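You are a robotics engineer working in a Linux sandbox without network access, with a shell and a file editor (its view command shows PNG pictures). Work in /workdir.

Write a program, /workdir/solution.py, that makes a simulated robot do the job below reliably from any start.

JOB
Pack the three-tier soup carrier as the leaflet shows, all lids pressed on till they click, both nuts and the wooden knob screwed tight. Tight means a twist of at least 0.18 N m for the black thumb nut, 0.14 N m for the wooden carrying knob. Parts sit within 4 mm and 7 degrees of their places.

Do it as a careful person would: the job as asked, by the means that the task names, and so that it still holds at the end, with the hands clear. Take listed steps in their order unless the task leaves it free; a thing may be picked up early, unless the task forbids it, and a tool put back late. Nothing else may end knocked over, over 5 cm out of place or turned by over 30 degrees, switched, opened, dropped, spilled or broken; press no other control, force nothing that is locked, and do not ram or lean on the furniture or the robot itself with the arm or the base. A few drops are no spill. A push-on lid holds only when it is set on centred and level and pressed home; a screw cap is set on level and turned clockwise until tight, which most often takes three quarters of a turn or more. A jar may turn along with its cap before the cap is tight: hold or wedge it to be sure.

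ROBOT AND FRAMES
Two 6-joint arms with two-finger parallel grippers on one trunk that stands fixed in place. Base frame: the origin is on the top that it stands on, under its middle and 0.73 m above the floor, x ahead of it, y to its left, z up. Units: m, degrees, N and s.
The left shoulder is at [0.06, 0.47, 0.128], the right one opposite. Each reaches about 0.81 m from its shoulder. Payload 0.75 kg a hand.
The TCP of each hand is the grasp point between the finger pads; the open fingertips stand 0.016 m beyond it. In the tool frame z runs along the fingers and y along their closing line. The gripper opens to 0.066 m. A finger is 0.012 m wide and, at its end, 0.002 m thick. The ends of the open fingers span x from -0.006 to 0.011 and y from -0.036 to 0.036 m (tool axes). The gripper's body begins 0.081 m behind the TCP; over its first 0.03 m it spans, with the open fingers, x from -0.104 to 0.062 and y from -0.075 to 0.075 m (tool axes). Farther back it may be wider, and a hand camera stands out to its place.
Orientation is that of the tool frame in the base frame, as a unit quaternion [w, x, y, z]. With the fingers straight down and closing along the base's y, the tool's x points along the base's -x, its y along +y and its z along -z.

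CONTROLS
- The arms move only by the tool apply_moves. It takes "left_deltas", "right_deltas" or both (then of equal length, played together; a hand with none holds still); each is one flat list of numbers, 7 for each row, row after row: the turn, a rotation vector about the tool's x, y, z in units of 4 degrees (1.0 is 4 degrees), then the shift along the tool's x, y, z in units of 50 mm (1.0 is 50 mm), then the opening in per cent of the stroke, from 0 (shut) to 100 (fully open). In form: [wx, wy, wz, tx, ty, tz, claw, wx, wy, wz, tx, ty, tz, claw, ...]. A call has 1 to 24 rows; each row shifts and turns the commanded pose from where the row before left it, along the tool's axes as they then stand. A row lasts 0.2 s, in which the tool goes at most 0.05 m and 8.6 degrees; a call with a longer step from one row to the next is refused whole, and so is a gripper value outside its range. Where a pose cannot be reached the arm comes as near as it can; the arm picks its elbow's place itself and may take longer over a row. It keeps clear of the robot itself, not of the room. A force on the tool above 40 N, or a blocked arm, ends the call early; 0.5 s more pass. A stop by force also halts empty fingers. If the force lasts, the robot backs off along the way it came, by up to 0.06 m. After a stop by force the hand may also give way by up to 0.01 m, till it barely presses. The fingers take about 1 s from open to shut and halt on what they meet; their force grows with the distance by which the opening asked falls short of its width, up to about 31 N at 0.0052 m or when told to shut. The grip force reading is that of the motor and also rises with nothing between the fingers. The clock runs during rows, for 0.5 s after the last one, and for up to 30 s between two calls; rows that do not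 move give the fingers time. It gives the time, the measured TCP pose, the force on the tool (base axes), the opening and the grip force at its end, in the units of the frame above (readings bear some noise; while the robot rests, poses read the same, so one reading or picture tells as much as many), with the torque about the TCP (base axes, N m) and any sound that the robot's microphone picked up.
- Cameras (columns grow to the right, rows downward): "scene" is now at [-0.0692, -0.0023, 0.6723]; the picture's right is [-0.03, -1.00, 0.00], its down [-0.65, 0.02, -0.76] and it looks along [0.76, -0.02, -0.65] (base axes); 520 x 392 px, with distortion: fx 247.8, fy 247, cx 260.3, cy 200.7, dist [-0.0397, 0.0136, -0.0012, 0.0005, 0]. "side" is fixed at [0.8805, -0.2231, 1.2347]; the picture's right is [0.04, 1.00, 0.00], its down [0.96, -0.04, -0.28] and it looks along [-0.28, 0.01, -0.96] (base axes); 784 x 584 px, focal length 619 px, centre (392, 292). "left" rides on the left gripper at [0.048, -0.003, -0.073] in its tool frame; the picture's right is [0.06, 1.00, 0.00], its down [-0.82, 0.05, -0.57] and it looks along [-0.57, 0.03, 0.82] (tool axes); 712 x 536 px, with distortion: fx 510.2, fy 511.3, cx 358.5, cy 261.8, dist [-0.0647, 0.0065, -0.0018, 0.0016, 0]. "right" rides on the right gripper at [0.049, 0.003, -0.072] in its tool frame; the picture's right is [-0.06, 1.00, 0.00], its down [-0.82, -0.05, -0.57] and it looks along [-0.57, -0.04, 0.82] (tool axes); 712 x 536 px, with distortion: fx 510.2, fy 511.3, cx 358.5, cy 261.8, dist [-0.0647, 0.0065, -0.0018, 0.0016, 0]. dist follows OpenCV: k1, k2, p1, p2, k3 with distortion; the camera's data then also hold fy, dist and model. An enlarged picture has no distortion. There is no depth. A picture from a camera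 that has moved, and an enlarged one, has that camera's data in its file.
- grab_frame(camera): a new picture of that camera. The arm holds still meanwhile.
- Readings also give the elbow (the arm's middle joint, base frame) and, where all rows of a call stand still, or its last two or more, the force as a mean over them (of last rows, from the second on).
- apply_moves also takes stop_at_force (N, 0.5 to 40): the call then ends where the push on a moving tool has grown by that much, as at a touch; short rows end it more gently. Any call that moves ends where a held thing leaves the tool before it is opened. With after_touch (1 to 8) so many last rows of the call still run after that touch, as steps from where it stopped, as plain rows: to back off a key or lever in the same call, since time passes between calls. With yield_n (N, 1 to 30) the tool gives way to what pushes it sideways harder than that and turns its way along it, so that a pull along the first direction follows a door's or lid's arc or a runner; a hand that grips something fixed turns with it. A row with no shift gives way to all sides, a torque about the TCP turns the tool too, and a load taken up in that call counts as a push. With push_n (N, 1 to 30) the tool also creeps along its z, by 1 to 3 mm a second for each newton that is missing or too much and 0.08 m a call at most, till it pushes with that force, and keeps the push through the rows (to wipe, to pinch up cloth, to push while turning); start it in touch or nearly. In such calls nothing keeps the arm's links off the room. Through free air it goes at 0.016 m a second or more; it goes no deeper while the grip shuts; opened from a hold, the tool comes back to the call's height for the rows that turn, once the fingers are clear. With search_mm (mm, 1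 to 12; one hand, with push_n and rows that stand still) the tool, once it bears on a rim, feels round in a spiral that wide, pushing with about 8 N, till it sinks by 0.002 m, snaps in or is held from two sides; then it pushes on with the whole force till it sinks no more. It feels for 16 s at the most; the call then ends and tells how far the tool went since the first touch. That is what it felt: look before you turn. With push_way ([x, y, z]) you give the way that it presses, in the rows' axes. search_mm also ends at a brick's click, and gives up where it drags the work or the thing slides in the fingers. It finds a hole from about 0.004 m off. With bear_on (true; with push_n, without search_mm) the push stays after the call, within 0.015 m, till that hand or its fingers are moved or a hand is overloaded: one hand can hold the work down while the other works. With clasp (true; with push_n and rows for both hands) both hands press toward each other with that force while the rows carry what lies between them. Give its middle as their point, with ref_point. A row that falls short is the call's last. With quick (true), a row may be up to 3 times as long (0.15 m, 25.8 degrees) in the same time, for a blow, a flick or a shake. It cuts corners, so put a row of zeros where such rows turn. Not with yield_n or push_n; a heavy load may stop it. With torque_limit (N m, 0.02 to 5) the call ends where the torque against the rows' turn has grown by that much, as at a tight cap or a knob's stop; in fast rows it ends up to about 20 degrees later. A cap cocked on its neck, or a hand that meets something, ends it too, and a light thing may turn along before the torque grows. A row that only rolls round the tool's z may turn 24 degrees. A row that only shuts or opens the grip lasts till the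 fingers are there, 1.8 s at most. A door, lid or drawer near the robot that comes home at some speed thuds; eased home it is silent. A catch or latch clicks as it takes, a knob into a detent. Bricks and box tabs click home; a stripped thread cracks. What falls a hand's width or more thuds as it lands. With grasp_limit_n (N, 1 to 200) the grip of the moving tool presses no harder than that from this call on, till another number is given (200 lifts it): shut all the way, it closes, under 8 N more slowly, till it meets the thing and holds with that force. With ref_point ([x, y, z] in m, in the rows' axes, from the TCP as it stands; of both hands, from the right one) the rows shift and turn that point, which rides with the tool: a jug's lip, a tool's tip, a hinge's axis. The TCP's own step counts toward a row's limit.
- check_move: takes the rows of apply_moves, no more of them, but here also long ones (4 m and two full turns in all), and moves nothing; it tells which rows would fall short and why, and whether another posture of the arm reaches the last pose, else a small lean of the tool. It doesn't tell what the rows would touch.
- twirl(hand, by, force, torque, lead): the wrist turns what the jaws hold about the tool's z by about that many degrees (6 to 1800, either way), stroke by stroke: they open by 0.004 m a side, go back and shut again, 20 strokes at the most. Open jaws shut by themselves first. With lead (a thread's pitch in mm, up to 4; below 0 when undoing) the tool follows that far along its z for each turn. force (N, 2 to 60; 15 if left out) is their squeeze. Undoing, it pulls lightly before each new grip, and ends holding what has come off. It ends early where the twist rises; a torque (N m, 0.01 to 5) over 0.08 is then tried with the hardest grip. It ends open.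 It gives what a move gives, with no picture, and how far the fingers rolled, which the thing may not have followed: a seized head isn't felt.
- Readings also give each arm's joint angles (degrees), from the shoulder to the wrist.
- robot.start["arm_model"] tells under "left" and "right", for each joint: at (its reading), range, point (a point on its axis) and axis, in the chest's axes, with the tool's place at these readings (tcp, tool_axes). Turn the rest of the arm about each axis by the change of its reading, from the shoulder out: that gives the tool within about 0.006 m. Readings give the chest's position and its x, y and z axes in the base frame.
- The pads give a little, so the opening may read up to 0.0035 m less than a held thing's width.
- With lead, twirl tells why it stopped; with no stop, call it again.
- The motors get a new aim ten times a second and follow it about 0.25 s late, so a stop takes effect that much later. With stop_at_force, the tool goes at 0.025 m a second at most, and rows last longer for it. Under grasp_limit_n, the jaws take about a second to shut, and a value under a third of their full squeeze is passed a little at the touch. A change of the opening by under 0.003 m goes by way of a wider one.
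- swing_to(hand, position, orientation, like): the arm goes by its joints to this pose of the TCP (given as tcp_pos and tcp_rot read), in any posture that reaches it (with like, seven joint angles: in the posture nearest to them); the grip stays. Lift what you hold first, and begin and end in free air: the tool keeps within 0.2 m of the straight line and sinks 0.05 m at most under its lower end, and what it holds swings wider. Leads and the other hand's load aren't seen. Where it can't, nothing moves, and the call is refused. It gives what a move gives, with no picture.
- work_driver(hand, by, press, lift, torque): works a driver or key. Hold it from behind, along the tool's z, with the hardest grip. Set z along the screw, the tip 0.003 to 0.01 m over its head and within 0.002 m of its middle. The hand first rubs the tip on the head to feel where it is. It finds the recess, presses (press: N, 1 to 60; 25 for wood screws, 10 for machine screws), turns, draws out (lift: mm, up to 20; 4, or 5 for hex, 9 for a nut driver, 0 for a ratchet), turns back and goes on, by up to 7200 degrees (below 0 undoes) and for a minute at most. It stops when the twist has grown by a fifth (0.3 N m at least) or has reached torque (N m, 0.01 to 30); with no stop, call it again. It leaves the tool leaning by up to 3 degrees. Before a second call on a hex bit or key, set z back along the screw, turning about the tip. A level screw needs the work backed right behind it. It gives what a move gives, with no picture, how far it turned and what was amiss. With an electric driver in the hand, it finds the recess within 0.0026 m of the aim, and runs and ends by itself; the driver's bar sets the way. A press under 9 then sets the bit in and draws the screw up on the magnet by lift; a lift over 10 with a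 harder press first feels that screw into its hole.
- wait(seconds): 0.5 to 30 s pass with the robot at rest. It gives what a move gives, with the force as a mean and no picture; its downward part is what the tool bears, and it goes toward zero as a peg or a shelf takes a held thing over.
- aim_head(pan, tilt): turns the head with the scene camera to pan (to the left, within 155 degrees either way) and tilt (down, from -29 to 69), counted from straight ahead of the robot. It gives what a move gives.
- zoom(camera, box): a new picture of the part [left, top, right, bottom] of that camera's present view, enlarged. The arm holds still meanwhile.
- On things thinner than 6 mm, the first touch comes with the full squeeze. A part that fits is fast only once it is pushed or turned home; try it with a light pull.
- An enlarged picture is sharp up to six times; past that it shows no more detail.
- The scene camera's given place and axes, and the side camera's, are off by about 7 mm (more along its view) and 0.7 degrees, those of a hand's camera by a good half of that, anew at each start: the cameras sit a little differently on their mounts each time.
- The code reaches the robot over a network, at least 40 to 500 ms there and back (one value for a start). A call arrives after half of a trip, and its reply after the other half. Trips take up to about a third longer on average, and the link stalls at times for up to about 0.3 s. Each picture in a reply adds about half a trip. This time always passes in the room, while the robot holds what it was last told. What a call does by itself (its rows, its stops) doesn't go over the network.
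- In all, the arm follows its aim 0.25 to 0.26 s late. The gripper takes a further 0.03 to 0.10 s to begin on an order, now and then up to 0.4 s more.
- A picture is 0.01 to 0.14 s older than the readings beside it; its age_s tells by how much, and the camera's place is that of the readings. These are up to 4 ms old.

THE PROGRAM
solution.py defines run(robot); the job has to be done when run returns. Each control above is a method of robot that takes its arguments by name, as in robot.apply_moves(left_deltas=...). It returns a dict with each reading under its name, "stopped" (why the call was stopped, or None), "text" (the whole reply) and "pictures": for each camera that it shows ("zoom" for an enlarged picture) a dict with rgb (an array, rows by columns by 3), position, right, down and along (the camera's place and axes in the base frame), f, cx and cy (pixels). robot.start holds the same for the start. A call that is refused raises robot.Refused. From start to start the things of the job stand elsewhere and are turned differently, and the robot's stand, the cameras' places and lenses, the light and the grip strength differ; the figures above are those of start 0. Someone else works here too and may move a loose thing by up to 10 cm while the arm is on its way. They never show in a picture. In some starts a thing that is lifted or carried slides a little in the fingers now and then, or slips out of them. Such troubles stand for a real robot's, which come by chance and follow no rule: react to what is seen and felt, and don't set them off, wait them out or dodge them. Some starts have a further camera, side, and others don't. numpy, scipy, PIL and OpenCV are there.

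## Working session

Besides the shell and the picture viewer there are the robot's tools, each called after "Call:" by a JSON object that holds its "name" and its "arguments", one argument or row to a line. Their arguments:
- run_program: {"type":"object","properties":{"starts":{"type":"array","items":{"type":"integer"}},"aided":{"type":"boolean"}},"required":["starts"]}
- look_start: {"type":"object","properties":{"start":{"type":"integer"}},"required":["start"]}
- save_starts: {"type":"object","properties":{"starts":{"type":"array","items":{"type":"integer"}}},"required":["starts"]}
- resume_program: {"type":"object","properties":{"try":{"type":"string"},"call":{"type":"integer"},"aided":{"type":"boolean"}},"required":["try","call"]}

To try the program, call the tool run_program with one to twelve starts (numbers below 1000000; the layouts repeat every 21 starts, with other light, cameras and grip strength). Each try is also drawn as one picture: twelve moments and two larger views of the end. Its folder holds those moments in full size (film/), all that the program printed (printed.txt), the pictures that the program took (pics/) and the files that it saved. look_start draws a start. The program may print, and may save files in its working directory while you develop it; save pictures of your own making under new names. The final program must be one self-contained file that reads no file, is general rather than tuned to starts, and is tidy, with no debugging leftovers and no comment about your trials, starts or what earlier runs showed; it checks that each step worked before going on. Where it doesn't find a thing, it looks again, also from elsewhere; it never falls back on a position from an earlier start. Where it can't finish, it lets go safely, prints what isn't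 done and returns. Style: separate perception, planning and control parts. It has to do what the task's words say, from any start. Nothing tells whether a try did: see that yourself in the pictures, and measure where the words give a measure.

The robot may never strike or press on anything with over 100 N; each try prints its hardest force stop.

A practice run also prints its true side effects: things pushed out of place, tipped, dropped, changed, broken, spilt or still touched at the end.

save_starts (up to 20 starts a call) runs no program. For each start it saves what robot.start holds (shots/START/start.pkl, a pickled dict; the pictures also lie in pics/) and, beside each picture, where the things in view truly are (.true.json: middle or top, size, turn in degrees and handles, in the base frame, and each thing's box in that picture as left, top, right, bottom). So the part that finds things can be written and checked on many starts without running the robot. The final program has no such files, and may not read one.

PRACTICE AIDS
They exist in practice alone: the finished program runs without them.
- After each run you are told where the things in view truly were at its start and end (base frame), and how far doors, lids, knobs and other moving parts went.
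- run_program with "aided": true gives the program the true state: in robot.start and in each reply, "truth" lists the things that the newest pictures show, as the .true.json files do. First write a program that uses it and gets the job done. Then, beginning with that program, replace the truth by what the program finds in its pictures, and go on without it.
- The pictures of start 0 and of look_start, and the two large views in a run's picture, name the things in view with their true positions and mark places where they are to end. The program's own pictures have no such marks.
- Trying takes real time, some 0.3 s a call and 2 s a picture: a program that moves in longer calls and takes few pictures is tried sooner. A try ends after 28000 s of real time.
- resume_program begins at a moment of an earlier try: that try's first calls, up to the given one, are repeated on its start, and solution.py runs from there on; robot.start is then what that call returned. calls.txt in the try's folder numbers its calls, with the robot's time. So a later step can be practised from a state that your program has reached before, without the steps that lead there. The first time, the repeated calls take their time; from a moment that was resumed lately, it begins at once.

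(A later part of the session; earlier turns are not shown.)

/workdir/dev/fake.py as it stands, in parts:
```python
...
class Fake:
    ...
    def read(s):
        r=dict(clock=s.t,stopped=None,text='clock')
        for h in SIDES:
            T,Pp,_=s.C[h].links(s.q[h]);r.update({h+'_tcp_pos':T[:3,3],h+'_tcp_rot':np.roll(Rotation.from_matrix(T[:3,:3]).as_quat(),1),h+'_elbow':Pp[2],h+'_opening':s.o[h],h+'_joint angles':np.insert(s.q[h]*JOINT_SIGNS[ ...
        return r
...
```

```bash
cd /workdir && cat dev/spoonexp.py && cat src/h_grips.py
```

```text
"""short try: frame, tins, lid, yoke, then the spoon back and forth with several grips"""
from harness import *
def run_(job):
    W=job.world;w=job.worker
    job.persist(job.find_things);job.set_up()
    for seat in leaflet_seats(job.frame):
        if seat.kind in (BLUE_TIN,GREEN_TIN,RED_TIN,YOKE): job.complete(seat)
    depths=np.roll([130,124,119],int(abs(job.frame.pose[0,3])*1e5)%3)
    sp=W.of(SPOON)[0]
    for i,z in enumerate(depths):
        for base,pos in ((job.frame,(0,SOCKET_Y,8)),(W.of(HOLDER)[0],(0,0,0)))[:1+(i<2)]:
            GRIPS[SPOON]=grips_at((0,0,z if base is job.frame else 130),(0,180),4.4);sp.grips_tried=[];sp.seated=False
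            log('TRIAL',z,base.name);seat=spoon_seat(base,pos);job.persist(job.fill,seat,0);mark(job,'spoon')
Job.run=run_
wrapm(Worker,'check_held',None,lambda c,r,s,h,*a:h.held.kind is SPOON and log('  INHAND',difference(h.grip.tool@h.held.relative,np.eye(4))/UN,s.filter.doubt(h.held,s.world.of(FRAME)[0])[:3]/MM))
from g_paths import *

# =============================================================================
# Planning: grips, and how to bring a thing to its place
# =============================================================================

SPREAD_TO_TAKE, SPREAD_TO_LEAVE, SPREAD_TO_TWIST = 12 * MM, 5 * MM, 18 * MM
FREE = 12 * MM
SIGHT = rot_y(-23 * DEG) @ UP
MOVE_COST, DROP_COST, SLANT_COST = 2.0, 0.2 / MM, 12.0
PITCHES = (-20, -10, 0, 10, 20, 30, 38, 45, 50, 54, 57, 60)
STEEP_PITCHES = (10, 20, 26, 32, 38, 44, 50)
TURNING_PITCHES = (-160, -135, -125, -70, -55, -45, 35, 45, 110, 135, 145, 180)
TIP_HEIGHT = 3.5 * MM

# tool: the tool's pose in the thing's frame. width: what is between the pads.
# slouch: the tilt with which the thing is let fall flat, where the hand would else meet the table.
Grip = collections.namedtuple("Grip", "tool width cost slouch")
# One end of a move: the tool's pose there, and the height from which it comes straight down.
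End = collections.namedtuple("End", "cost tool rise")
NO_END = End(np.inf, None, 0.0)


def grips_at(spot, yaws, width, pitches=PITCHES, cost=0.0):
    """Grips, leaning by the pitches toward the yaws, whose fingertips come down to a spot (millimetres, degrees)."""
    grips = []
    for yaw, pitch in itertools.product(yaws, pitches):
        axes = rot_z(yaw * DEG) @ rot_y(np.pi - pitch * DEG)
        tips = (FINGER_CORNERS[:4] - PAD) @ axes[2]
        tool = make_pose(np.multiply(spot, MM) - axes @ PAD - UP * tips.min(), axes)
        grips.append(Grip(tool, width * MM, cost + ((pitch - 10) / 60) ** 2, (pitch - 50) * DEG * (60 < pitch < 90)))
    return grips


def turning_grips(kind, height, width, yaw=0):
    """Grips from all around a point of a thing's axis, with which it is turned by a right angle at a time."""
    grips, spot = [], UP * height * MM
    for pitch in TURNING_PITCHES:
        axes = rot_z(yaw * DEG) @ rot_y(np.pi - pitch * DEG)
        ways = np.sign(axes[:, 2].round(6))
        tips = ((FINGER_CORNERS[:4] - PAD) @ axes.T * ways).max(0)
        depths = np.where(ways > 0, kind.shape.high - spot, spot - kind.shape.low) - TIP_HEIGHT
        grips.append(Grip(make_pose(spot - ways * np.maximum(tips - depths, 0) - axes @ PAD, axes), width * MM, 6.0, 0))
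    return grips


WALL_GRIPS = [grip for bearing in range(45, 136, 15) for grip in grips_at(
    rot_z(bearing * DEG) @ [58.7, 0, 33.5], (bearing - 90, bearing + 90), 2.5, (0, 15, 30, 40, 50), ((bearing - 90) / 70) ** 2)]
BOWL_GRIPS = [grip._replace(tool=make_pose(axes=rot_x(-np.pi / 2)) @ grip.tool)
              for yaw, width in ((30, 35), (-30, 35), (58, 41), (-58, 41))
              for grip in grips_at((0, -125, 1.3), (yaw, yaw + 180), width, (20, 35, 48), 8.0)]
GRIPS = {
    BLUE_TIN: WALL_GRIPS, GREEN_TIN: WALL_GRIPS, RED_TIN: WALL_GRIPS,
    ROLL: grips_at((0, 0, 7), [0], 38.8, (-15, 15, *PITCHES, 70, 80)) + grips_at((0, 0, 15), [0], 38, cost=2.0)
    + turning_grips(ROLL, 14, 38.8),
    POT: grips_at((0, 0, 13), [0], 42, (*PITCHES, 65, 72)) + grips_at((0, 0, 20.5), [0], 42, STEEP_PITCHES, 1.0)
    + turning_grips(POT, 17, 42),
    POT_LID: grips_at((0, 0, 3), [0], 48.8, (*PITCHES, 67, 74, 81)) + turning_grips(POT_LID, 7.5, 48.8)
    + grips_at((0, 0, 6.5), [0], 48.8, STEEP_PITCHES, 1.2) + grips_at((0, 0, 10), [0], 48.8, STEEP_PITCHES, 5.0),
    PHIAL: grips_at((0, 0, 26), [0], 19.2) + grips_at((0, 0, 30), [0], 19.2, STEEP_PITCHES, 1.0)
    + grips_at((0, 0, 13), [0], 18, (45, 52, 58), 0.1) + grips_at((-6.3, 0, 11), [0], 18, (38, 45, 52, 58), 0.6)
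    + grips_at((-2.5, 0, 12), [0], 18, [90]) + grips_at((-6.5, 0, 22), [0], 19, (110, 122, 135))
    + turning_grips(PHIAL, 20, 18),
    STEEL_LID: grips_at((0, 0, 10), [0], 27.6),
    NUT: grips_at((0, 0, 4), [0], 29, (*PITCHES, 67, 74, 81, 88)) + grips_at((0, 0, 10), [0], 29, STEEP_PITCHES, 4.0)
    + turning_grips(NUT, 8, 29),
    KNOB: grips_at((0, 0, 13), [0], 37.6, (*PITCHES, 65)) + turning_grips(KNOB, 20, 37.6),
    YOKE: [grip for x, z in ((0, 0), (22, -2), (-22, -2), (12, 1.2), (-12, 1.2))
           for grip in grips_at((x, 0, z), (0, 180), 24, PITCHES[2::1 + (z > 0)], max(z, 0))],
    SPOON: grips_at((0, 0, 130), (0, 180), 4.4) + grips_at((0, 0, 88), (0, 180), 3, (60, 70))
    + grips_at((0, 0, 117), (90, 270), 32, cost=1.0) + turning_grips(SPOON, 92, 11.8, 90) + BOWL_GRIPS}


def twisting_grips(height, depth, width):
    """Grips whose axis of roll meets a round thing's axis at a height, and at a depth beyond the TCP (millimetres)."""
    return [Grip(make_pose(UP * (height + 4 * np.sin(pitch)) * MM, rot_y(np.pi - pitch)) @ make_pose(-UP * depth * MM),
                 width * MM, pitch / (8 * DEG), 0) for pitch in np.arange(0, 43, 3) * DEG]


# Lids are pressed with the shut fingertips; nuts and the knob are turned by the wrist.
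FASTENING_GRIPS = {NUT: twisting_grips(11, 11, 29), KNOB: twisting_grips(21, 6, 37.6),
                   **{kind: grips_at((-2, 0, kind.height / MM + 4), [0], 0, PITCHES[2:]) for kind in (POT_LID, STEEL_LID)}}


def likenesses(kind, pose, slouch=0.0):
    """The poses in which a thing looks as it does in this one, each tipped by slouch."""
    if kind.period:
        turns = np.arange(0, 2 * np.pi - 0.01, kind.period)
    else:
        turns = np.arange(0, 360, 15) * DEG + np.arctan2(pose[2, 1], pose[2, 0]) * (tilt_of(pose) > 10 * DEG)
    lift = UP * kind.foot * np.sin(slouch)
    return [pose @ make_pose(lift, rot_z(turn) @ rot_y(slouch)) for turn in turns]


def nearest_likeness(kind, pose, near):
    turn = yaw_of(inverse(pose) @ near)
    return pose @ make_pose(axes=rot_z(turn - wrap(turn, kind.period) if kind.period else turn))


def awkwardness(q):
    """The cost of a posture: high near the joints' limits, and with the wrist wound up."""
    if q is None:
        return np.inf
    slack = np.minimum(q - JOINT_LOW, JOINT_HIGH - q)
    return 2.5 * np.exp(-slack / (8 * DEG)).sum() + 0.15 * q[3] ** 2 + 0.04 * q[5] ** 2


def tightness(fingers, ground, palm):
    """The cost of the hand's clearances. A graze is a last resort."""
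    if fingers < -0.6 * MM or ground < 0.2 * MM or palm < 0.8 * MM:
        return np.inf
    grazing = fingers < 0.2 * MM or ground < 0.7 * MM or palm < 2 * MM
    return 3 * (np.exp(-fingers / (2.5 * MM)) + np.exp(-ground / MM) + 1.7 * np.exp(-palm / (5 * MM))) + 5 * grazing


def free_rise(room, kind, pose):
    """How far a thing has to be lifted to be clear of all others."""
    skin = apply(pose, kind.skin[::2])
    rises = np.arange(0.02, 0.2, 0.006)
    return next((rise for rise in rises if room.tree.query(skin + rise * UP, distance_upper_bound=FREE)[0].min() > 0.8 * FREE), rises[-1])


def come_down(room, tool, opening, least_rise, worst):
    """The end at a tool pose, unless it costs more than worst. The tighter the way down is, the closer it is checked."""
    cost, rise, reached = 0.0, 0.0, 0.0
    while rise < least_rise + 0.12:
        raised = shifted(tool, rise * UP)
        q = room.arm.joints(raised)
        if q is None:
            return End(cost + 0.5, tool, reached) if reached >= least_rise else NO_END
        fingers, ground, palm = room.around_hand(raised, opening)
        palm = min(palm, room.around_links(q))
        cost, reached = max(cost, awkwardness(q) + tightness(fingers, ground, palm) + SLANT_COST * tool[2, 1] ** 2), rise
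        if cost >= worst:
            return NO_END
        if rise >= least_rise and min(fingers, ground, palm) > FREE:
            break
        step = np.clip(min(1.3 * palm, 0.01 + fingers), 0.005, 0.02)
        rise = min(rise + step, least_rise) if rise < least_rise else rise + step
    return End(cost, tool, reached)


def best_end(room, poses, grip, spread, least_rise):
    """The best way for the room's arm to have a thing at one of the poses, with that grip."""
    best = NO_END
    options = [(awkwardness(room.arm.joints(tool)), tool) for tool in poses @ grip.tool if tool[2, 2] < 0.05 and abs(tool[2, 1]) < 0.4]
    for least, tool in sorted(options, key=rank):
        if least < best.cost:
            best = min(best, come_down(room, tool, grip.width + spread, least_rise, best.cost), key=rank)
    return best


class Stop:
    """A pose at which a thing is taken or left, with the best end there for each arm and grip."""

    def __init__(self, rooms, kind, pose, spread=SPREAD_TO_TAKE, rest=False):
        self.poses, self.spread = {room.arm: pose for room in rooms}, spread
        poses, rise = likenesses(kind, pose), free_rise(rooms[0], kind, pose)
        self.ends = [best_end(room, likenesses(kind, pose, grip.slouch) if rest and grip.slouch else poses, grip, spread, rise)
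                     for room in rooms for grip in GRIPS[kind]]
        self.costs = np.array([end.cost for end in self.ends]) + [grip.cost / 2 for _ in rooms for grip in GRIPS[kind]]

    def join(self, other):
        """Takes in the ends that another stop has for a further arm."""
        self.poses, self.ends, self.costs = {**self.poses, **other.poses}, self.ends + other.ends, np.r_[self.costs, other.costs]
        return self

    def to(self, other):
        """The cost of one move from here to another stop."""
        return np.min(self.costs + other.costs) + MOVE_COST

    def by_one_arm_to(self, other):
        """The least that the ends here and at another stop cost for the same arm."""
        return sum(stop.costs.reshape(len(SIDES), -1).min(1) for stop in (self, other)).min()

    def by_a_rest_to(self, other):
        """About what it costs at the least to get to another stop with a change of grip on the way."""
        return self.costs.min() + other.costs.min() + 2.5 * MOVE_COST


def rooms_without(world, thing, further=()):
    return [Room(world, arm, thing, False, further) for arm in world.arms.values()]


def first_stop(world, thing):
    """The stop at which a thing is taken, with the fingers less wide apart if there is no room otherwise."""
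    rooms = rooms_without(world, thing)
    stop = Stop(rooms, thing.kind, thing.pose)
    if stop.costs.min() > 5:
        narrow = Stop(rooms, thing.kind, thing.pose, SPREAD_TO_LEAVE)
        narrow.costs += 1.5
        stop = min(stop, narrow, key=lambda option: option.costs.min())
    np.add.at(stop.costs, thing.grips_tried, 0.6)
    return stop


def last_stop(rooms, seat):
    """The stop at which a part is let go at its seat, by each arm no higher above it than need be."""
    def lowest(room):
        best = None
        for drop in seat.drops:
            extra = DROP_COST * (drop - seat.drops[0])
            if not best or best.costs.min() > 2 + extra:
                stop = Stop([room], seat.kind, shifted(seat.pose, drop * UP), SPREAD_TO_LEAVE)
                stop.costs += extra
                best = min(stop, best or stop, key=lambda option: option.costs.min())
        return best

    return functools.reduce(Stop.join, map(lowest, rooms))


def resting_places(world, thing, room):
    """A few level poses with free space around them: near either arm, between them, and beyond the frame."""
    kind = thing.kind
    spots = grid([0.2, -0.5], [0.64, 0.5], 0.015)
    space = cKDTree(room.points[room.points[:, 2] < 0.2, :2]).query(spots)[0]
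    radius = max(kind.radius, thing.toppled * kind.height / 2)
    gaps = world.off_board(spots)
    level = (gaps < -max(kind.foot, 0.4 * radius) - 0.004) | (gaps > radius + 0.008)
    spots, space, gaps = (values[level & (space > radius + 0.01)] for values in (spots, space - radius, gaps))
    spans = np.array([norm(spots - arm.chain.shoulder[:2]) for arm in world.arms.values()]).T
    costs = 4 * np.exp(-space / 0.02) + 30 * np.maximum(0.36 - spans.min(1), 0)
    nearby, beyond = 2 * norm(spots - thing.middle[:2]), 99 * (spots[:, 0] < world.of(FRAME)[0].pose[0, 3] + 0.06)
    wishes = [*itertools.product([nearby], ((0.52, 2), (0.57, 0.72), (0.62, 0.72), (0.59, 0.62))),
              *itertools.product([beyond], ((0.62, 0.72), (0.65, 0.65), (0.66, 0.7)))]
    chosen = {np.argmin(costs + wish + 60 * np.maximum(spans - reaches[::way], 0).sum(1))
              for wish, reaches in wishes for way in (1, -1) if len(spots)}
    stances = [rot_z(turn) for turn in np.arange(0, kind.period or 1, 60 * DEG) if kind is not SPOON]
    stances += [rot_z(turn * DEG) @ rot_x(np.pi / 2) for turn in (-145, -35, 35, 145) if thing.toppled]
    return [*(holder.pose for holder in world.of(HOLDER) if kind is SPOON),
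            *(kind.resting_on([*spots[i], BOARD_TOP * (gaps[i] < 0)], axes) for i in chosen for axes in stances)]


# One move of a thing, with the cost of all that bring it to its goal, and whether it is the last of them.
Move = collections.namedtuple("Move", "cost thing way arm grip take spread goal leave last")


def plan_move(world, thing, finish, reserved=()):
    """The first of the moves that bring a thing to its last stop; with reserved points, one to a rest clear of them."""
    start = first_stop(world, thing)
    if start.costs.min() == np.inf:
        raise Unable(f"no hand can take the {thing.name}")
    rooms = rooms_without(world, thing, reserved)
    left = {} if reserved else {finish: 0.0}
    if reserved or start.to(finish) > start.by_a_rest_to(finish):
        rests = [Stop(rooms, thing.kind, pose, rest=True) for pose in resting_places(world, thing, rooms[0])]
        left.update({rest: min(rest.to(finish), 100 if reserved else np.inf) for rest in rests})
        for rest, other in 3 * list(itertools.permutations(rests, 2)):
            left[rest] = min(left[rest], rest.to(other) + left[other])
    cost, stop = min(((start.to(stop) + left[stop], stop) for stop in left), key=rank, default=(np.inf, None))
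    if cost == np.inf:
        raise Unable(f"no hand can place the {thing.name}")
    way = np.argmin(start.costs + stop.costs)
    room, grip = list(itertools.product(rooms, GRIPS[thing.kind]))[way]
    return Move(cost, thing, way, room.arm, grip, start.ends[way], start.spread, stop.poses[room.arm], stop.ends[way], stop is finish)


def passing_trouble(world, thing, start, finish):
< truncated lines 274-306 >
...ove.last else grip.slouch), grip, SPREAD_TO_LEAVE)
    if end is not NO_END:
        return end
    if np.any(np.abs(difference(grip.tool, move.grip.tool)) > sigmas(5, 5, 8, 8) * (2 if thing.kind is SPOON else 1)):
        raise Unable(f"the {thing.name} lies askew in the hand")
    return move.leave._replace(tool=move.leave.tool @ inverse(move.grip.tool) @ grip.tool)


def plan_rest(world, arm, thing, grip):
    """The best end at which a held thing can be put down."""
    grip = grip._replace(tool=inverse(thing.relative))
    return min([NO_END, *(plan_end(world, arm, thing, likenesses(thing.kind, pose, grip.slouch), grip, SPREAD_TO_LEAVE)
                          for pose in resting_places(world, thing, Room(world, arm, thing)))], key=rank)


def plan_regrip(world, arm, roll, urgent):
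    """The tool pose nearby that has the open fingers lowest around a roll, or None. A high grip may squeeze it away."""
    room, tips = Room(world, arm, roll), apply(arm.pose, FINGER_CORNERS)[:, 2].min()
    aside = (roll.middle - apply(arm.pose, PAD))[:2]
    tools = (shifted(arm.pose, [*(share * aside), roll.pose[2, 3] + height * MM - tips])
             for share in (1, 0.7)[:1 + urgent] for height in (14, 16, 18, 20, 22)[:3 + 2 * urgent])
    return next((tool for tool in tools if tightness(*room.around_hand(tool, arm.opening)) < 5), None)


def best_fastening(world, kind, pose):
    """The cost, arm, grip and end with which a part at a pose is best pressed or turned home."""
    best = (np.inf, None, None, NO_END)
    for grip, room in itertools.product(FASTENING_GRIPS[kind], rooms_without(world, None)):
        if grip.cost < best[0]:
            end = best_end(room, likenesses(kind, pose), grip, SPREAD_TO_TWIST * bool(grip.width), 0.012)
            best = min(best, (end.cost + grip.cost, room.arm, grip, end), key=rank)
    return best


def stroke_range(room, tool, opening, most_slant):
    """How far the open hand can roll back and on from a tool pose, with the fingers' closing line about level."""
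    ends = []
    for way in (-1, 1):
        for angle in way * np.arange(10, 161, 5) * DEG:
            q = room.arm.joints(rolled := tool @ make_pose(axes=rot_z(angle)))
            if q is None or abs(q[5]) > 160 * DEG or abs(rolled[2, 1]) > most_slant or room.around_hand(rolled, opening)[2] < 8 * MM:
                break
        ends.append(angle - way * 5 * DEG)
    return ends


def sights(world, arm, thing, middle, points, distances, turnings):
    """Yields clear tool poses from which the hand's camera faces a middle, each after the share of points that is hidden."""
    room = Room(world, arm)
    others = [*world.solids(but=thing), *(solid for other in world.arms.values() if other is not arm for solid in other.solids())]
    for distance, axes in itertools.product(distances, turnings):
        eye = middle - axes @ SIGHT * distance
        pose = make_pose(eye - axes @ CAMERA_IN_TOOL, axes)
        q = arm.joints(pose)
        if awkwardness(q) < 2 and room.clearance(q, FULL_OPENING, None) > TRAVEL_MARGIN:
            yield np.any([shape.hides(place, eye, points) for shape, place in others], 0).mean(), pose


def plainest_first(options, most_hidden):
    """Yields the poses of sights: those with little hidden in their order, then the others."""
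    poorer = []
    for hidden, pose in options:
        if hidden < most_hidden:
            yield pose
        else:
            poorer.append((hidden, pose))
    yield from (pose for _, pose in sorted(poorer, key=rank))


def facing(arm, spot, leans, turns):
    """Tool axes that lean toward a spot from the arm's side (degrees)."""
    outward = np.arctan2(*(spot - arm.chain.shoulder)[1::-1])
    return [rot_z(outward + turn * DEG) @ rot_y(np.pi - lean * DEG) for lean in leans for turn in turns]


def viewpoints(world, arm, thing, tool):
    """Tool poses from which the hand's camera shows a thing, at first those turned about as the given one."""
    middle, points = (thing.middle + apply(tool, PAD)) / 2, apply(thing.pose, thing.kind.surface[::5])
    distances = np.array([1, 1.3, 1.7, 2.2]) * (0.12 + thing.kind.shape.radius)
    alike = [tool[:3, :3] @ rot_y(max(np.arcsin(-tool[2, 0]) - most * DEG, 0)) for most in (15, 30, 45)]
    options = (option for turnings in (alike, facing(arm, middle, (15, 32, 50, 65), (0, 50, -50)))
               for option in sights(world, arm, thing, middle, points, distances, turnings))
    return plainest_first(options, 0.6 if thing.parent or thing.kind is FRAME else 0.3)


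def watchpoints(world, arm, thing):
    """Tool poses from which an idle hand's camera shows the foot of what the other hand holds, at best from a new side."""
    def sameness(pose):
        ways = [unit((apply(tool, CAMERA_IN_TOOL) - foot)[:2]) for tool in (pose, arm.pose)]
        return max(ways[0] @ ways[1] - np.cos(40 * DEG), 0)

    foot = thing.pose[:3, 3]
    turnings = [axes @ rotation(SIGHT * roll * DEG) for roll in (0, 75, -75)
                for axes in facing(arm, foot, (50, 35, 20), (0, 20, -20, 40, -40, 60, -60, 80, -80, 100, -100))]
    points = np.vstack([foot + ring(15, 3, 12), np.linspace(foot, thing.middle, 5)[1:]])
    options = sights(world, arm, thing, 0.6 * foot + 0.4 * thing.middle, points, (0.24, 0.31, 0.4), turnings)
    return plainest_first(((hidden + sameness(pose), pose) for hidden, pose in options), 0.05)


# -----------------------------------------------------------------------------
# The places in the carrier
# -----------------------------------------------------------------------------

class Place:
    """A pose that is fixed to a thing, with the play that a part has there (millimetres)."""

    def __init__(self, base, position, play):
        self.base, self.relative, self.play = base, make_pose(np.multiply(position, MM)), play * MM

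    @property
    def pose(self):
        return self.base.pose @ self.relative


class Seat(Place):
    """Where a part belongs.

    On its way down, it meets an edge at each gate, the last of them depth above the seat.
    It is let go at one of the drops, and stands proud by so much until it is pressed or screwed home.
    """

    def __init__(self, kind, base, position, depth, play, gates=(), drops=(), proud=0):
        super().__init__(base, position, play)
        self.kind, self.drops, self.proud = kind, np.multiply(drops or [proud], MM), proud * MM
        self.gates = [*gates, Place(base, np.add(position, UP * depth), play)]
        self.part, self.turned, self.tolerance = None, 0.0, {YOKE: 7, SPOON: 5.5, PHIAL: 4}.get(kind, 2.8) * MM

    def holds_part(self, proud=0.0):
        """Tells whether the part is believed to be in its seat, or at the most so far above. A stud centres what is on it."""
        if not self.part or not self.part.found or self.part.parent is not self.base:
            return False
        right = nearest_likeness(self.kind, self.pose, self.part.pose)
        miss = difference(self.part.pose, right)
        heights = (apply(self.part.pose, self.kind.surface) - apply(right, self.kind.surface))[:, 2]
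        centred = norm(miss[:2]) < (0.8 * self.kind.foot if self.kind in (NUT, KNOB) else self.tolerance)
        down = heights.max() < (proud + 4.5 * MM if proud else self.tolerance)
        return centred and down and norm(miss[3:]) < (12 if proud else 6) * DEG


def spoon_seat(base, position):
    return Seat(SPOON, base, position, 34, 1.3, drops=(4, 12, 20))


def leaflet_seats(frame):
    """Yields the seats in the leaflet's order; each must have its part before the next is drawn."""
    rods = [Place(frame, (0, 0, 150), 4.5), Place(frame, (0, 0, 133), 2.2)]
    yield (blue := Seat(BLUE_TIN, frame, (0, 0, 8), 0, 2.2, rods))
    for x, y in itertools.product((24, -24), repeat=2):
        yield Seat(ROLL, blue.part, (x, y, 4), 20, 2.5, drops=(11, 16, 22, 30))
    yield (green := Seat(GREEN_TIN, blue.part, (0, 0, 46), 4.2, 1.2, rods))
    pots = [Seat(POT, green.part, (x, 0, 4), 6.1, 1.5, drops=(0, 3, 8)) for x in (28, -28)]
    yield from pots
    for pot in pots:
        yield Seat(POT_LID, pot.part, (0, 0, 17), 12, 1.2, drops=(3, 5.5), proud=1.5)
    for y in (39, -39):
        yield Seat(PHIAL, green.part, (0, y, 4), 12, 1.8, drops=(0, 4, 8))
    yield (red := Seat(RED_TIN, green.part, (0, 0, 46), 4.2, 1.2, rods))
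    yield Seat(STEEL_LID, red.part, (0, 0, 46), 4.2, 1.4, proud=2)
    yield (yoke := Seat(YOKE, frame, (0, 0, 171), 16, 1.3))
    for x in (ROD_X, -ROD_X):
        yield Seat(NUT, frame, (x, 0, 175.2), 12, 1.2, proud=5.5)
    yield spoon_seat(frame, (0, SOCKET_Y, 8))
    yield Seat(KNOB, yoke.part, (0, 0, 4.2), 13, 1.2, proud=5.5)


# -----------------------------------------------------------------------------
# Where the frame is to stand while it is packed
# -----------------------------------------------------------------------------

ROD_RISE = 0.045
ROD_GRIPS = [grips_at((x, 0, 143), np.arange(-150, 151, 15) + 180 * (x > 0), 10.4, (35, 45, 55)) for x in (ROD_X, -ROD_X)]


def stations(world):
    """Poses for the frame between the boards, as near an arm as the larger things allow, the most promising first."""
    larger = np.vstack([apply(thing.pose, thing.kind.skin) for thing in world.known()
                        if thing.kind not in (FRAME, BOARD, *SMALL_KINDS)])
    spots = grid([0.3, -0.2], [0.62, 0.2], 0.003)
    spots = spots[np.minimum(cKDTree(larger[:, :2]).query(spots)[0] - 0.004, world.off_board(spots)) > FRAME.radius + 0.005]
    options = []
    for arm, turn in itertools.product(world.arms.values() if len(spots) else (), np.array([0, 30, -30, 55, -55]) * DEG):
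        spot = spots[norm(spots - arm.chain.shoulder[:2]).argmin()]
        way, yaw = spot - arm.chain.shoulder[:2], yaw_of(world.of(FRAME)[0].pose) + turn
        askew = abs(np.cos(yaw - np.arctan2(way[1], way[0])))
        options.append((norm(way) - 0.03 * way[1] + 0.02 * abs(turn) + 0.03 * askew, make_pose([*spot, 0], rot_z(yaw))))
    return [pose for _, pose in sorted(options, key=rank)]


def loose(world, kind):
    """The things of a kind that are not in the carrier, the nearest to an arm first."""
    things = [thing for thing in world.of(kind) if thing.found and not thing.seated]
    return sorted(things, key=lambda thing: min(norm(thing.middle - arm.chain.shoulder) for arm in world.arms.values()))


class Rehearsal:
    """Packs the carrier in thought, with the frame at a station.

    early: the things that are easier to take before the frame is moved. late: those best taken right after that.
    reserved: points of the packed carrier and of the frame's way.
    """

    def __init__(self, world, station):
        self.station, self.finishes, self.early, self.late = station, {}, [], []
        self.troubles = [plan_carry(world, world.of(FRAME)[0], station)[0] / 2]
        disc = np.vstack([ring(radius, 8, 60) for radius in np.linspace(20, FRAME.radius / MM, 4)])
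        self.way = np.vstack([middle + disc for middle in np.linspace(world.of(FRAME)[0].pose[:3, 3], station[:3, 3], 8)])
        moved = copy.deepcopy(world)
        moved.of(FRAME)[0].relative = station
        packed = copy.deepcopy(moved)
        for seat in leaflet_seats(packed.of(FRAME)[0]):
            seat.part = part = [*loose(packed, seat.kind), *(thing for thing in packed.of(seat.kind) if not thing.found)][0]
            self.finishes[seat.kind] = finish = last_stop(rooms_without(packed, part), seat)
            self.troubles.append(finish.costs.min())
            if part.found:
                start = first_stop(packed, part)
                self.troubles += [passing_trouble(packed, part, start, finish), start.costs.min()]
                number = packed.things.index(part)
                for moment, things in ((moved, self.late), (world, self.early)):
                    if seat.kind in SMALL_KINDS and self.troubles[-1] > 2.5:
                        cost = first_stop(moment, moment.things[number]).costs.min() + 0.7
                        things += [world.things[number]] * bool(cost < self.troubles[-1])
                        self.troubles[-1] = min(cost, self.troubles[-1])
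            part.relative, part.parent, part.seated = seat.pose, None, True
            if seat.kind in (NUT, KNOB):
                self.troubles.append(best_fastening(packed, seat.kind, shifted(seat.pose, seat.proud * UP))[0])
        self.reserved = [self.way, *(apply(thing.pose, thing.kind.skin) for thing in packed.of(FRAME, GREEN_TIN, RED_TIN))]
        self.cost = norm(np.minimum(self.troubles, 50)) if self.troubles[0] < np.inf else np.inf

    def in_the_way(self, thing):
        return cKDTree(self.way[:, :2]).query(apply(thing.pose, thing.kind.surface)[:, :2])[0].min() < 0.007


def plan_station(world):
    """The rehearsal at the first station from which packing is easy, or else at the best."""
    rehearsals = []
    for station in stations(world):
        rehearsals.append(Rehearsal(world, station))
        best = min(rehearsals, key=lambda rehearsal: rehearsal.cost)
        if max(best.troubles) < 3.4 + 0.35 * len(rehearsals):
            break
    if not rehearsals:
        raise Unable("there is no room for the frame")
    return best


def apart(grips):
    """Tells whether two hands with these grips on the frame keep clear of each other, also as they come down."""
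    skins = [np.vstack([apply(pose, HAND_SKINS[shape]) for shape, pose in hand_solids(grip.tool, 0.04)]) for grip in grips]
    tree = cKDTree(skins[0])
    return all(tree.query(skins[1] + way * ROD_RISE * UP, distance_upper_bound=0.03)[0].min() > 0.025 for way in (-1, 0, 1))


def plan_carry(world, frame, station):
    """For each arm, a grip on a rod that serves from where the frame is to the station; the cost of these comes first."""
    def options(room, grips):
        costs = [sum(best_end(room, [pose], grip, 0.02, ROD_RISE).cost for pose in (frame.pose, station)) for grip in grips]
        return [(cost + grip.cost, grip) for cost, grip in zip(costs, grips) if cost < np.inf]

    rooms = rooms_without(world, frame)
    pairs = [(one[0] + other[0], (one[1], other[1])) for way in (1, -1)
             for one, other in itertools.product(*map(options, rooms, ROD_GRIPS[::way]))]
    cost, grips = next((pair for pair in sorted(pairs, key=rank) if apart(pair[1])), (np.inf, ()))
    return cost, {room.arm: grip for room, grip in zip(rooms, grips)}


def carrying_legs(grips, start, station):
    """The legs along which hands with these grips lift the frame, carry it and set it down."""
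    stops = [start, shifted(start, 0.014 * UP), shifted(station, 0.014 * UP), shifted(station, -MM * UP)]
    legs = [{hand: follow(hand.arm, [changed(a, difference(b, a) * share) @ grip.tool for share in np.linspace(0, 1, 12)])
             for hand, grip in grips.items()} for a, b in zip(stops, stops[1:])]
    if any(path is None for paths in legs for path in paths.values()):
        raise Unable("the frame's way is out of reach")
    return legs
```

```bash
cd /workdir && cat > /tmp/sp.py <<'E'
import re,glob
for f in sorted(glob.glob('runs/040_start*/log.txt')):
    L=open(f).read().split('\n')
    idx=[i for i,l in enumerate(L) if 'TRIAL' in l]+[len(L)]
    for a,b in zip(idx,idx[1:]):
        seg=L[a:b]; t=L[a].split()
        ih=[l for l in seg if 'INHAND' in l]; un=[l for l in seg if 'UNABLE' in l]
        calls=[int(l.split()[0]) for l in seg if re.match(r'^\d+ \d+s',l)]
        print(f[5:16],t[3],t[4],'calls',calls[-1]-calls[0],'checks',len(ih),'| first',ih[0].split('INHAND')[1].split(']')[0] if ih else '','| last',ih[-1].split('INHAND')[1].split(']')[0] if ih else '', '|',[u.split('UNABLE')[1][:40] for u in un][:3])
E
python /tmp/sp.py | sort -k3,3 -k2,2 | cut -c1-250; grep -h -i "leant\|side effect" runs/040*/printed.txt | head
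```

```text
040_start41 119 frame calls 43 checks 5 | first  [1.1 1.0 -1.2 -0.1 -0.5 -0.1 | last  [0.7 1.9 -1.3 0.6 -0.3 1.1 | []
040_start46 119 frame calls 64 checks 5 | first  [1.3 0.7 1.2 -0.2 0.4 0.5 | last  [1.9 2.3 1.2 0.6 0.0 0.6 | []
040_start51 119 frame calls 48 checks 5 | first  [2.2 0.4 0.1 -0.5 -0.3 0.1 | last  [1.8 1.2 0.4 0.1 0.0 3.0 | []
040_start55 119 frame calls 40 checks 5 | first  [4.2 -0.3 0.8 -0.7 -0.9 0.4 | last  [1.7 0.9 -0.1 0.2 0.8 -0.5 | []
040_start64 119 frame calls 50 checks 5 | first  [0.9 3.2 -0.6 0.9 -0.3 -0.4 | last  [-1.4 5.4 -1.6 2.1 1.1 2.9 | []
040_start69 119 frame calls 149 checks 23 | first  [-0.1 -0.5 -0.5 0.3 -0.1 0.0 | last  [0.3 0.1 0.9 0.1 -0.5 4.3 | []
040_start73 119 frame calls 132 checks 16 | first  [2.1 -1.8 -2.4 -1.8 -0.9 -0.3 | last  [-0.7 -9.1 -9.3 -3.5 -0.2 1.0 | [' there is no room for the arm as the spo', ' stopped in row 7 (left hand): the arm w']
040_start98 119 frame calls 40 checks 5 | first  [2.0 -0.8 1.7 -1.1 -0.2 0.7 | last  [1.0 -1.5 1.0 -1.1 0.4 3.5 | []
040_start41 124 frame calls 43 checks 5 | first  [1.1 2.1 0.1 0.3 -0.2 -0.0 | last  [0.7 3.8 0.5 1.3 0.1 1.5 | []
040_start46 124 frame calls 49 checks 5 | first  [1.3 3.2 -0.3 0.9 -0.4 0.9 | last  [0.8 5.2 -0.3 1.8 -0.1 0.2 | []
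040_start51 124 frame calls 53 checks 5 | first  [0.4 2.7 0.8 0.6 0.2 -0.2 | last  [0.0 3.9 1.2 1.4 0.5 3.9 | []
040_start53 124 frame calls 42 checks 5 | first  [0.9 2.4 -1.1 0.5 -0.5 -1.0 | last  [1.0 3.1 -1.0 1.3 -0.2 1.4 | []
040_start55 124 frame calls 43 checks 5 | first  [0.8 1.2 0.6 0.1 -0.4 0.5 | last  [1.5 2.9 -0.2 1.1 -0.3 -1.3 | []
040_start58 124 frame calls 43 checks 5 | first  [-0.2 2.9 0.7 0.7 -0.0 0.6 | last  [-0.6 3.9 0.5 1.4 0.5 0.8 | []
040_start69 124 frame calls 229 checks 30 | first  [0.9 1.2 1.2 0.1 -0.0 0.9 | last  [0.6 4.3 0.6 1.9 0.2 2.8 | [' there is no room for the arm as the spo', ' there is no room for the arm as the spo']
040_start73 124 frame calls 49 checks 5 | first  [1.9 5.5 -1.9 1.8 -0.2 0.3 | last  [1.0 6.8 -2.9 2.6 0.3 2.1 | []
040_start98 124 frame calls 46 checks 5 | first  [1.6 1.4 0.3 0.1 -0.6 0.5 | last  [-1.3 3.2 0.2 1.0 0.7 1.9 | []
040_start41 130 frame calls 98 checks 11 | first  [1.4 5.0 1.4 1.5 0.1 0.8 | last  [-1.9 9.0 1.1 3.4 1.6 -0.5 | []
040_start46 130 frame calls 55 checks 5 | first  [-0.7 -7.4 1.0 -2.7 0.2 0.3 | last  [-0.6 -11.9 1.1 -5.1 0.4 0.6 | []
040_start51 130 frame calls 58 checks 5 | first  [0.6 5.0 0.9 1.6 0.3 -0.7 | last  [1.1 4.5 2.6 1.7 -0.2 2.7 | []
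040_start55 130 frame calls 99 checks 10 | first  [13.3 4.1 0.6 1.2 -4.7 0.2 | last  [-4.9 -6.8 -0.1 -3.1 0.1 -0.3 | [" the left hand is held up ['insert', 'tr"]
040_start64 130 frame calls 55 checks 5 | first  [0.1 9.2 0.8 3.5 -0.1 -0.2 | last  [-5.8 13.5 -1.1 5.6 2.9 3.6 | []
040_start69 130 frame calls 147 checks 20 | first  [2.5 4.0 0.5 1.3 -0.7 0.6 | last  [-2.6 7.3 0.7 3.7 1.8 2.6 | []
040_start73 130 frame calls 45 checks 5 | first  [2.5 5.9 -0.9 1.8 -1.1 -1.3 | last  [2.2 8.9 0.6 3.5 -0.6 1.4 | []
040_start98 130 frame calls 39 checks 5 | first  [1.4 3.8 0.3 1.0 -0.4 0.7 | last  [-0.1 5.8 0.3 2.0 0.4 1.5 | []
040_start41 119 spoon calls 45 checks 5 | first  [-3.0 4.6 1.7 1.6 1.1 0.7 | last  [-2.5 6.8 1.7 2.6 1.0 -0.2 | []
040_start51 119 spoon calls 44 checks 5 | first  [1.1 5.6 0.2 2.1 -0.6 2.5 | last  [0.6 8.4 1.4 3.0 -0.6 -1.5 | []
040_start55 119 spoon calls 64 checks 9 | first  [0.2 4.9 0.0 1.9 0.6 -0.4 | last  [-11.0 6.4 3.4 2.3 4.9 -0.8 | [" the left hand is held up ['insert', 'f'"]
040_start64 119 spoon calls 40 checks 5 | first  [0.1 8.8 1.3 3.3 0.1 -0.9 | last  [-0.6 11.1 1.9 4.5 0.2 -1.0 | []
040_start69 119 spoon calls 49 checks 5 | first  [-2.1 8.8 1.7 3.8 0.8 3.6 | last  [0.7 9.0 1.1 3.7 -0.7 0.1 | []
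040_start73 119 spoon calls 46 checks 5 | first  [0.9 5.5 2.3 2.0 -0.3 -0.1 | last  [0.2 7.2 2.2 2.5 -0.3 -4.0 | []
040_start98 119 spoon calls 60 checks 5 | first  [2.5 -5.3 -1.1 -1.8 -0.7 1.3 | last  [1.9 -6.9 -0.5 -2.5 -0.4 0.5 | [' stopped in row 10 (left hand): the held']
040_start41 124 spoon calls 40 checks 5 | first  [-0.3 7.0 0.3 2.7 -0.1 1.0 | last  [-1.0 9.6 0.7 3.8 0.4 0.1 | []
040_start46 124 spoon calls 48 checks 5 | first  [-0.5 8.8 -0.2 3.3 0.6 -1.2 | last  [-0.2 12.6 -0.1 4.9 0.2 -0.2 | []
040_start53 124 spoon calls 0 checks 0 | first  | last  | [" no hand can take the spoon ['f', 'fill'", " no hand can take the spoon ['f', 'fill'", " no hand can take the spoon ['f', 'fill'"]
040_start55 124 spoon calls 41 checks 5 | first  [-0.7 4.4 1.7 1.6 0.9 -0.5 | last  [-1.9 6.1 1.9 2.3 0.4 -0.3 | []
040_start58 124 spoon calls 2 checks 0 | first  | last  | [' there is no room or reach for the hand ', " no hand can take the spoon ['f', 'fill'", " no hand can take the spoon ['f', 'fill'"]
040_start98 124 spoon calls 44 checks 5 | first  [-3.6 7.0 -1.8 2.4 2.3 2.6 | last  [-2.6 8.4 -0.3 3.2 1.8 1.7 | []
040_start46 130 spoon calls 49 checks 5 | first  [-0.2 7.7 0.7 2.8 -0.2 -0.3 | last  [-0.2 12.0 1.4 4.7 -0.3 -0.1 | []
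040_start51 130 spoon calls 39 checks 5 | first  [0.8 8.3 -0.5 3.2 0.7 3.3 | last  [0.3 9.5 0.7 3.5 0.8 -0.0 | []
040_start64 130 spoon calls 2 checks 0 | first  | last  | [' there is no room or reach for the hand ', " no hand can take the spoon ['f', 'fill'", " no hand can take the spoon ['f', 'fill'"]
040_start69 130 spoon calls 58 checks 8 | first  [-1.4 7.8 3.1 3.8 0.8 1.0 | last  [-0.9 5.9 2.0 2.3 -0.0 -0.6 | []
040_start73 130 spoon calls 46 checks 5 | first  [0.2 8.1 -1.6 3.3 -0.6 -4.1 | last  [0.7 11.4 -1.0 4.3 -0.9 -4.1 | []
```

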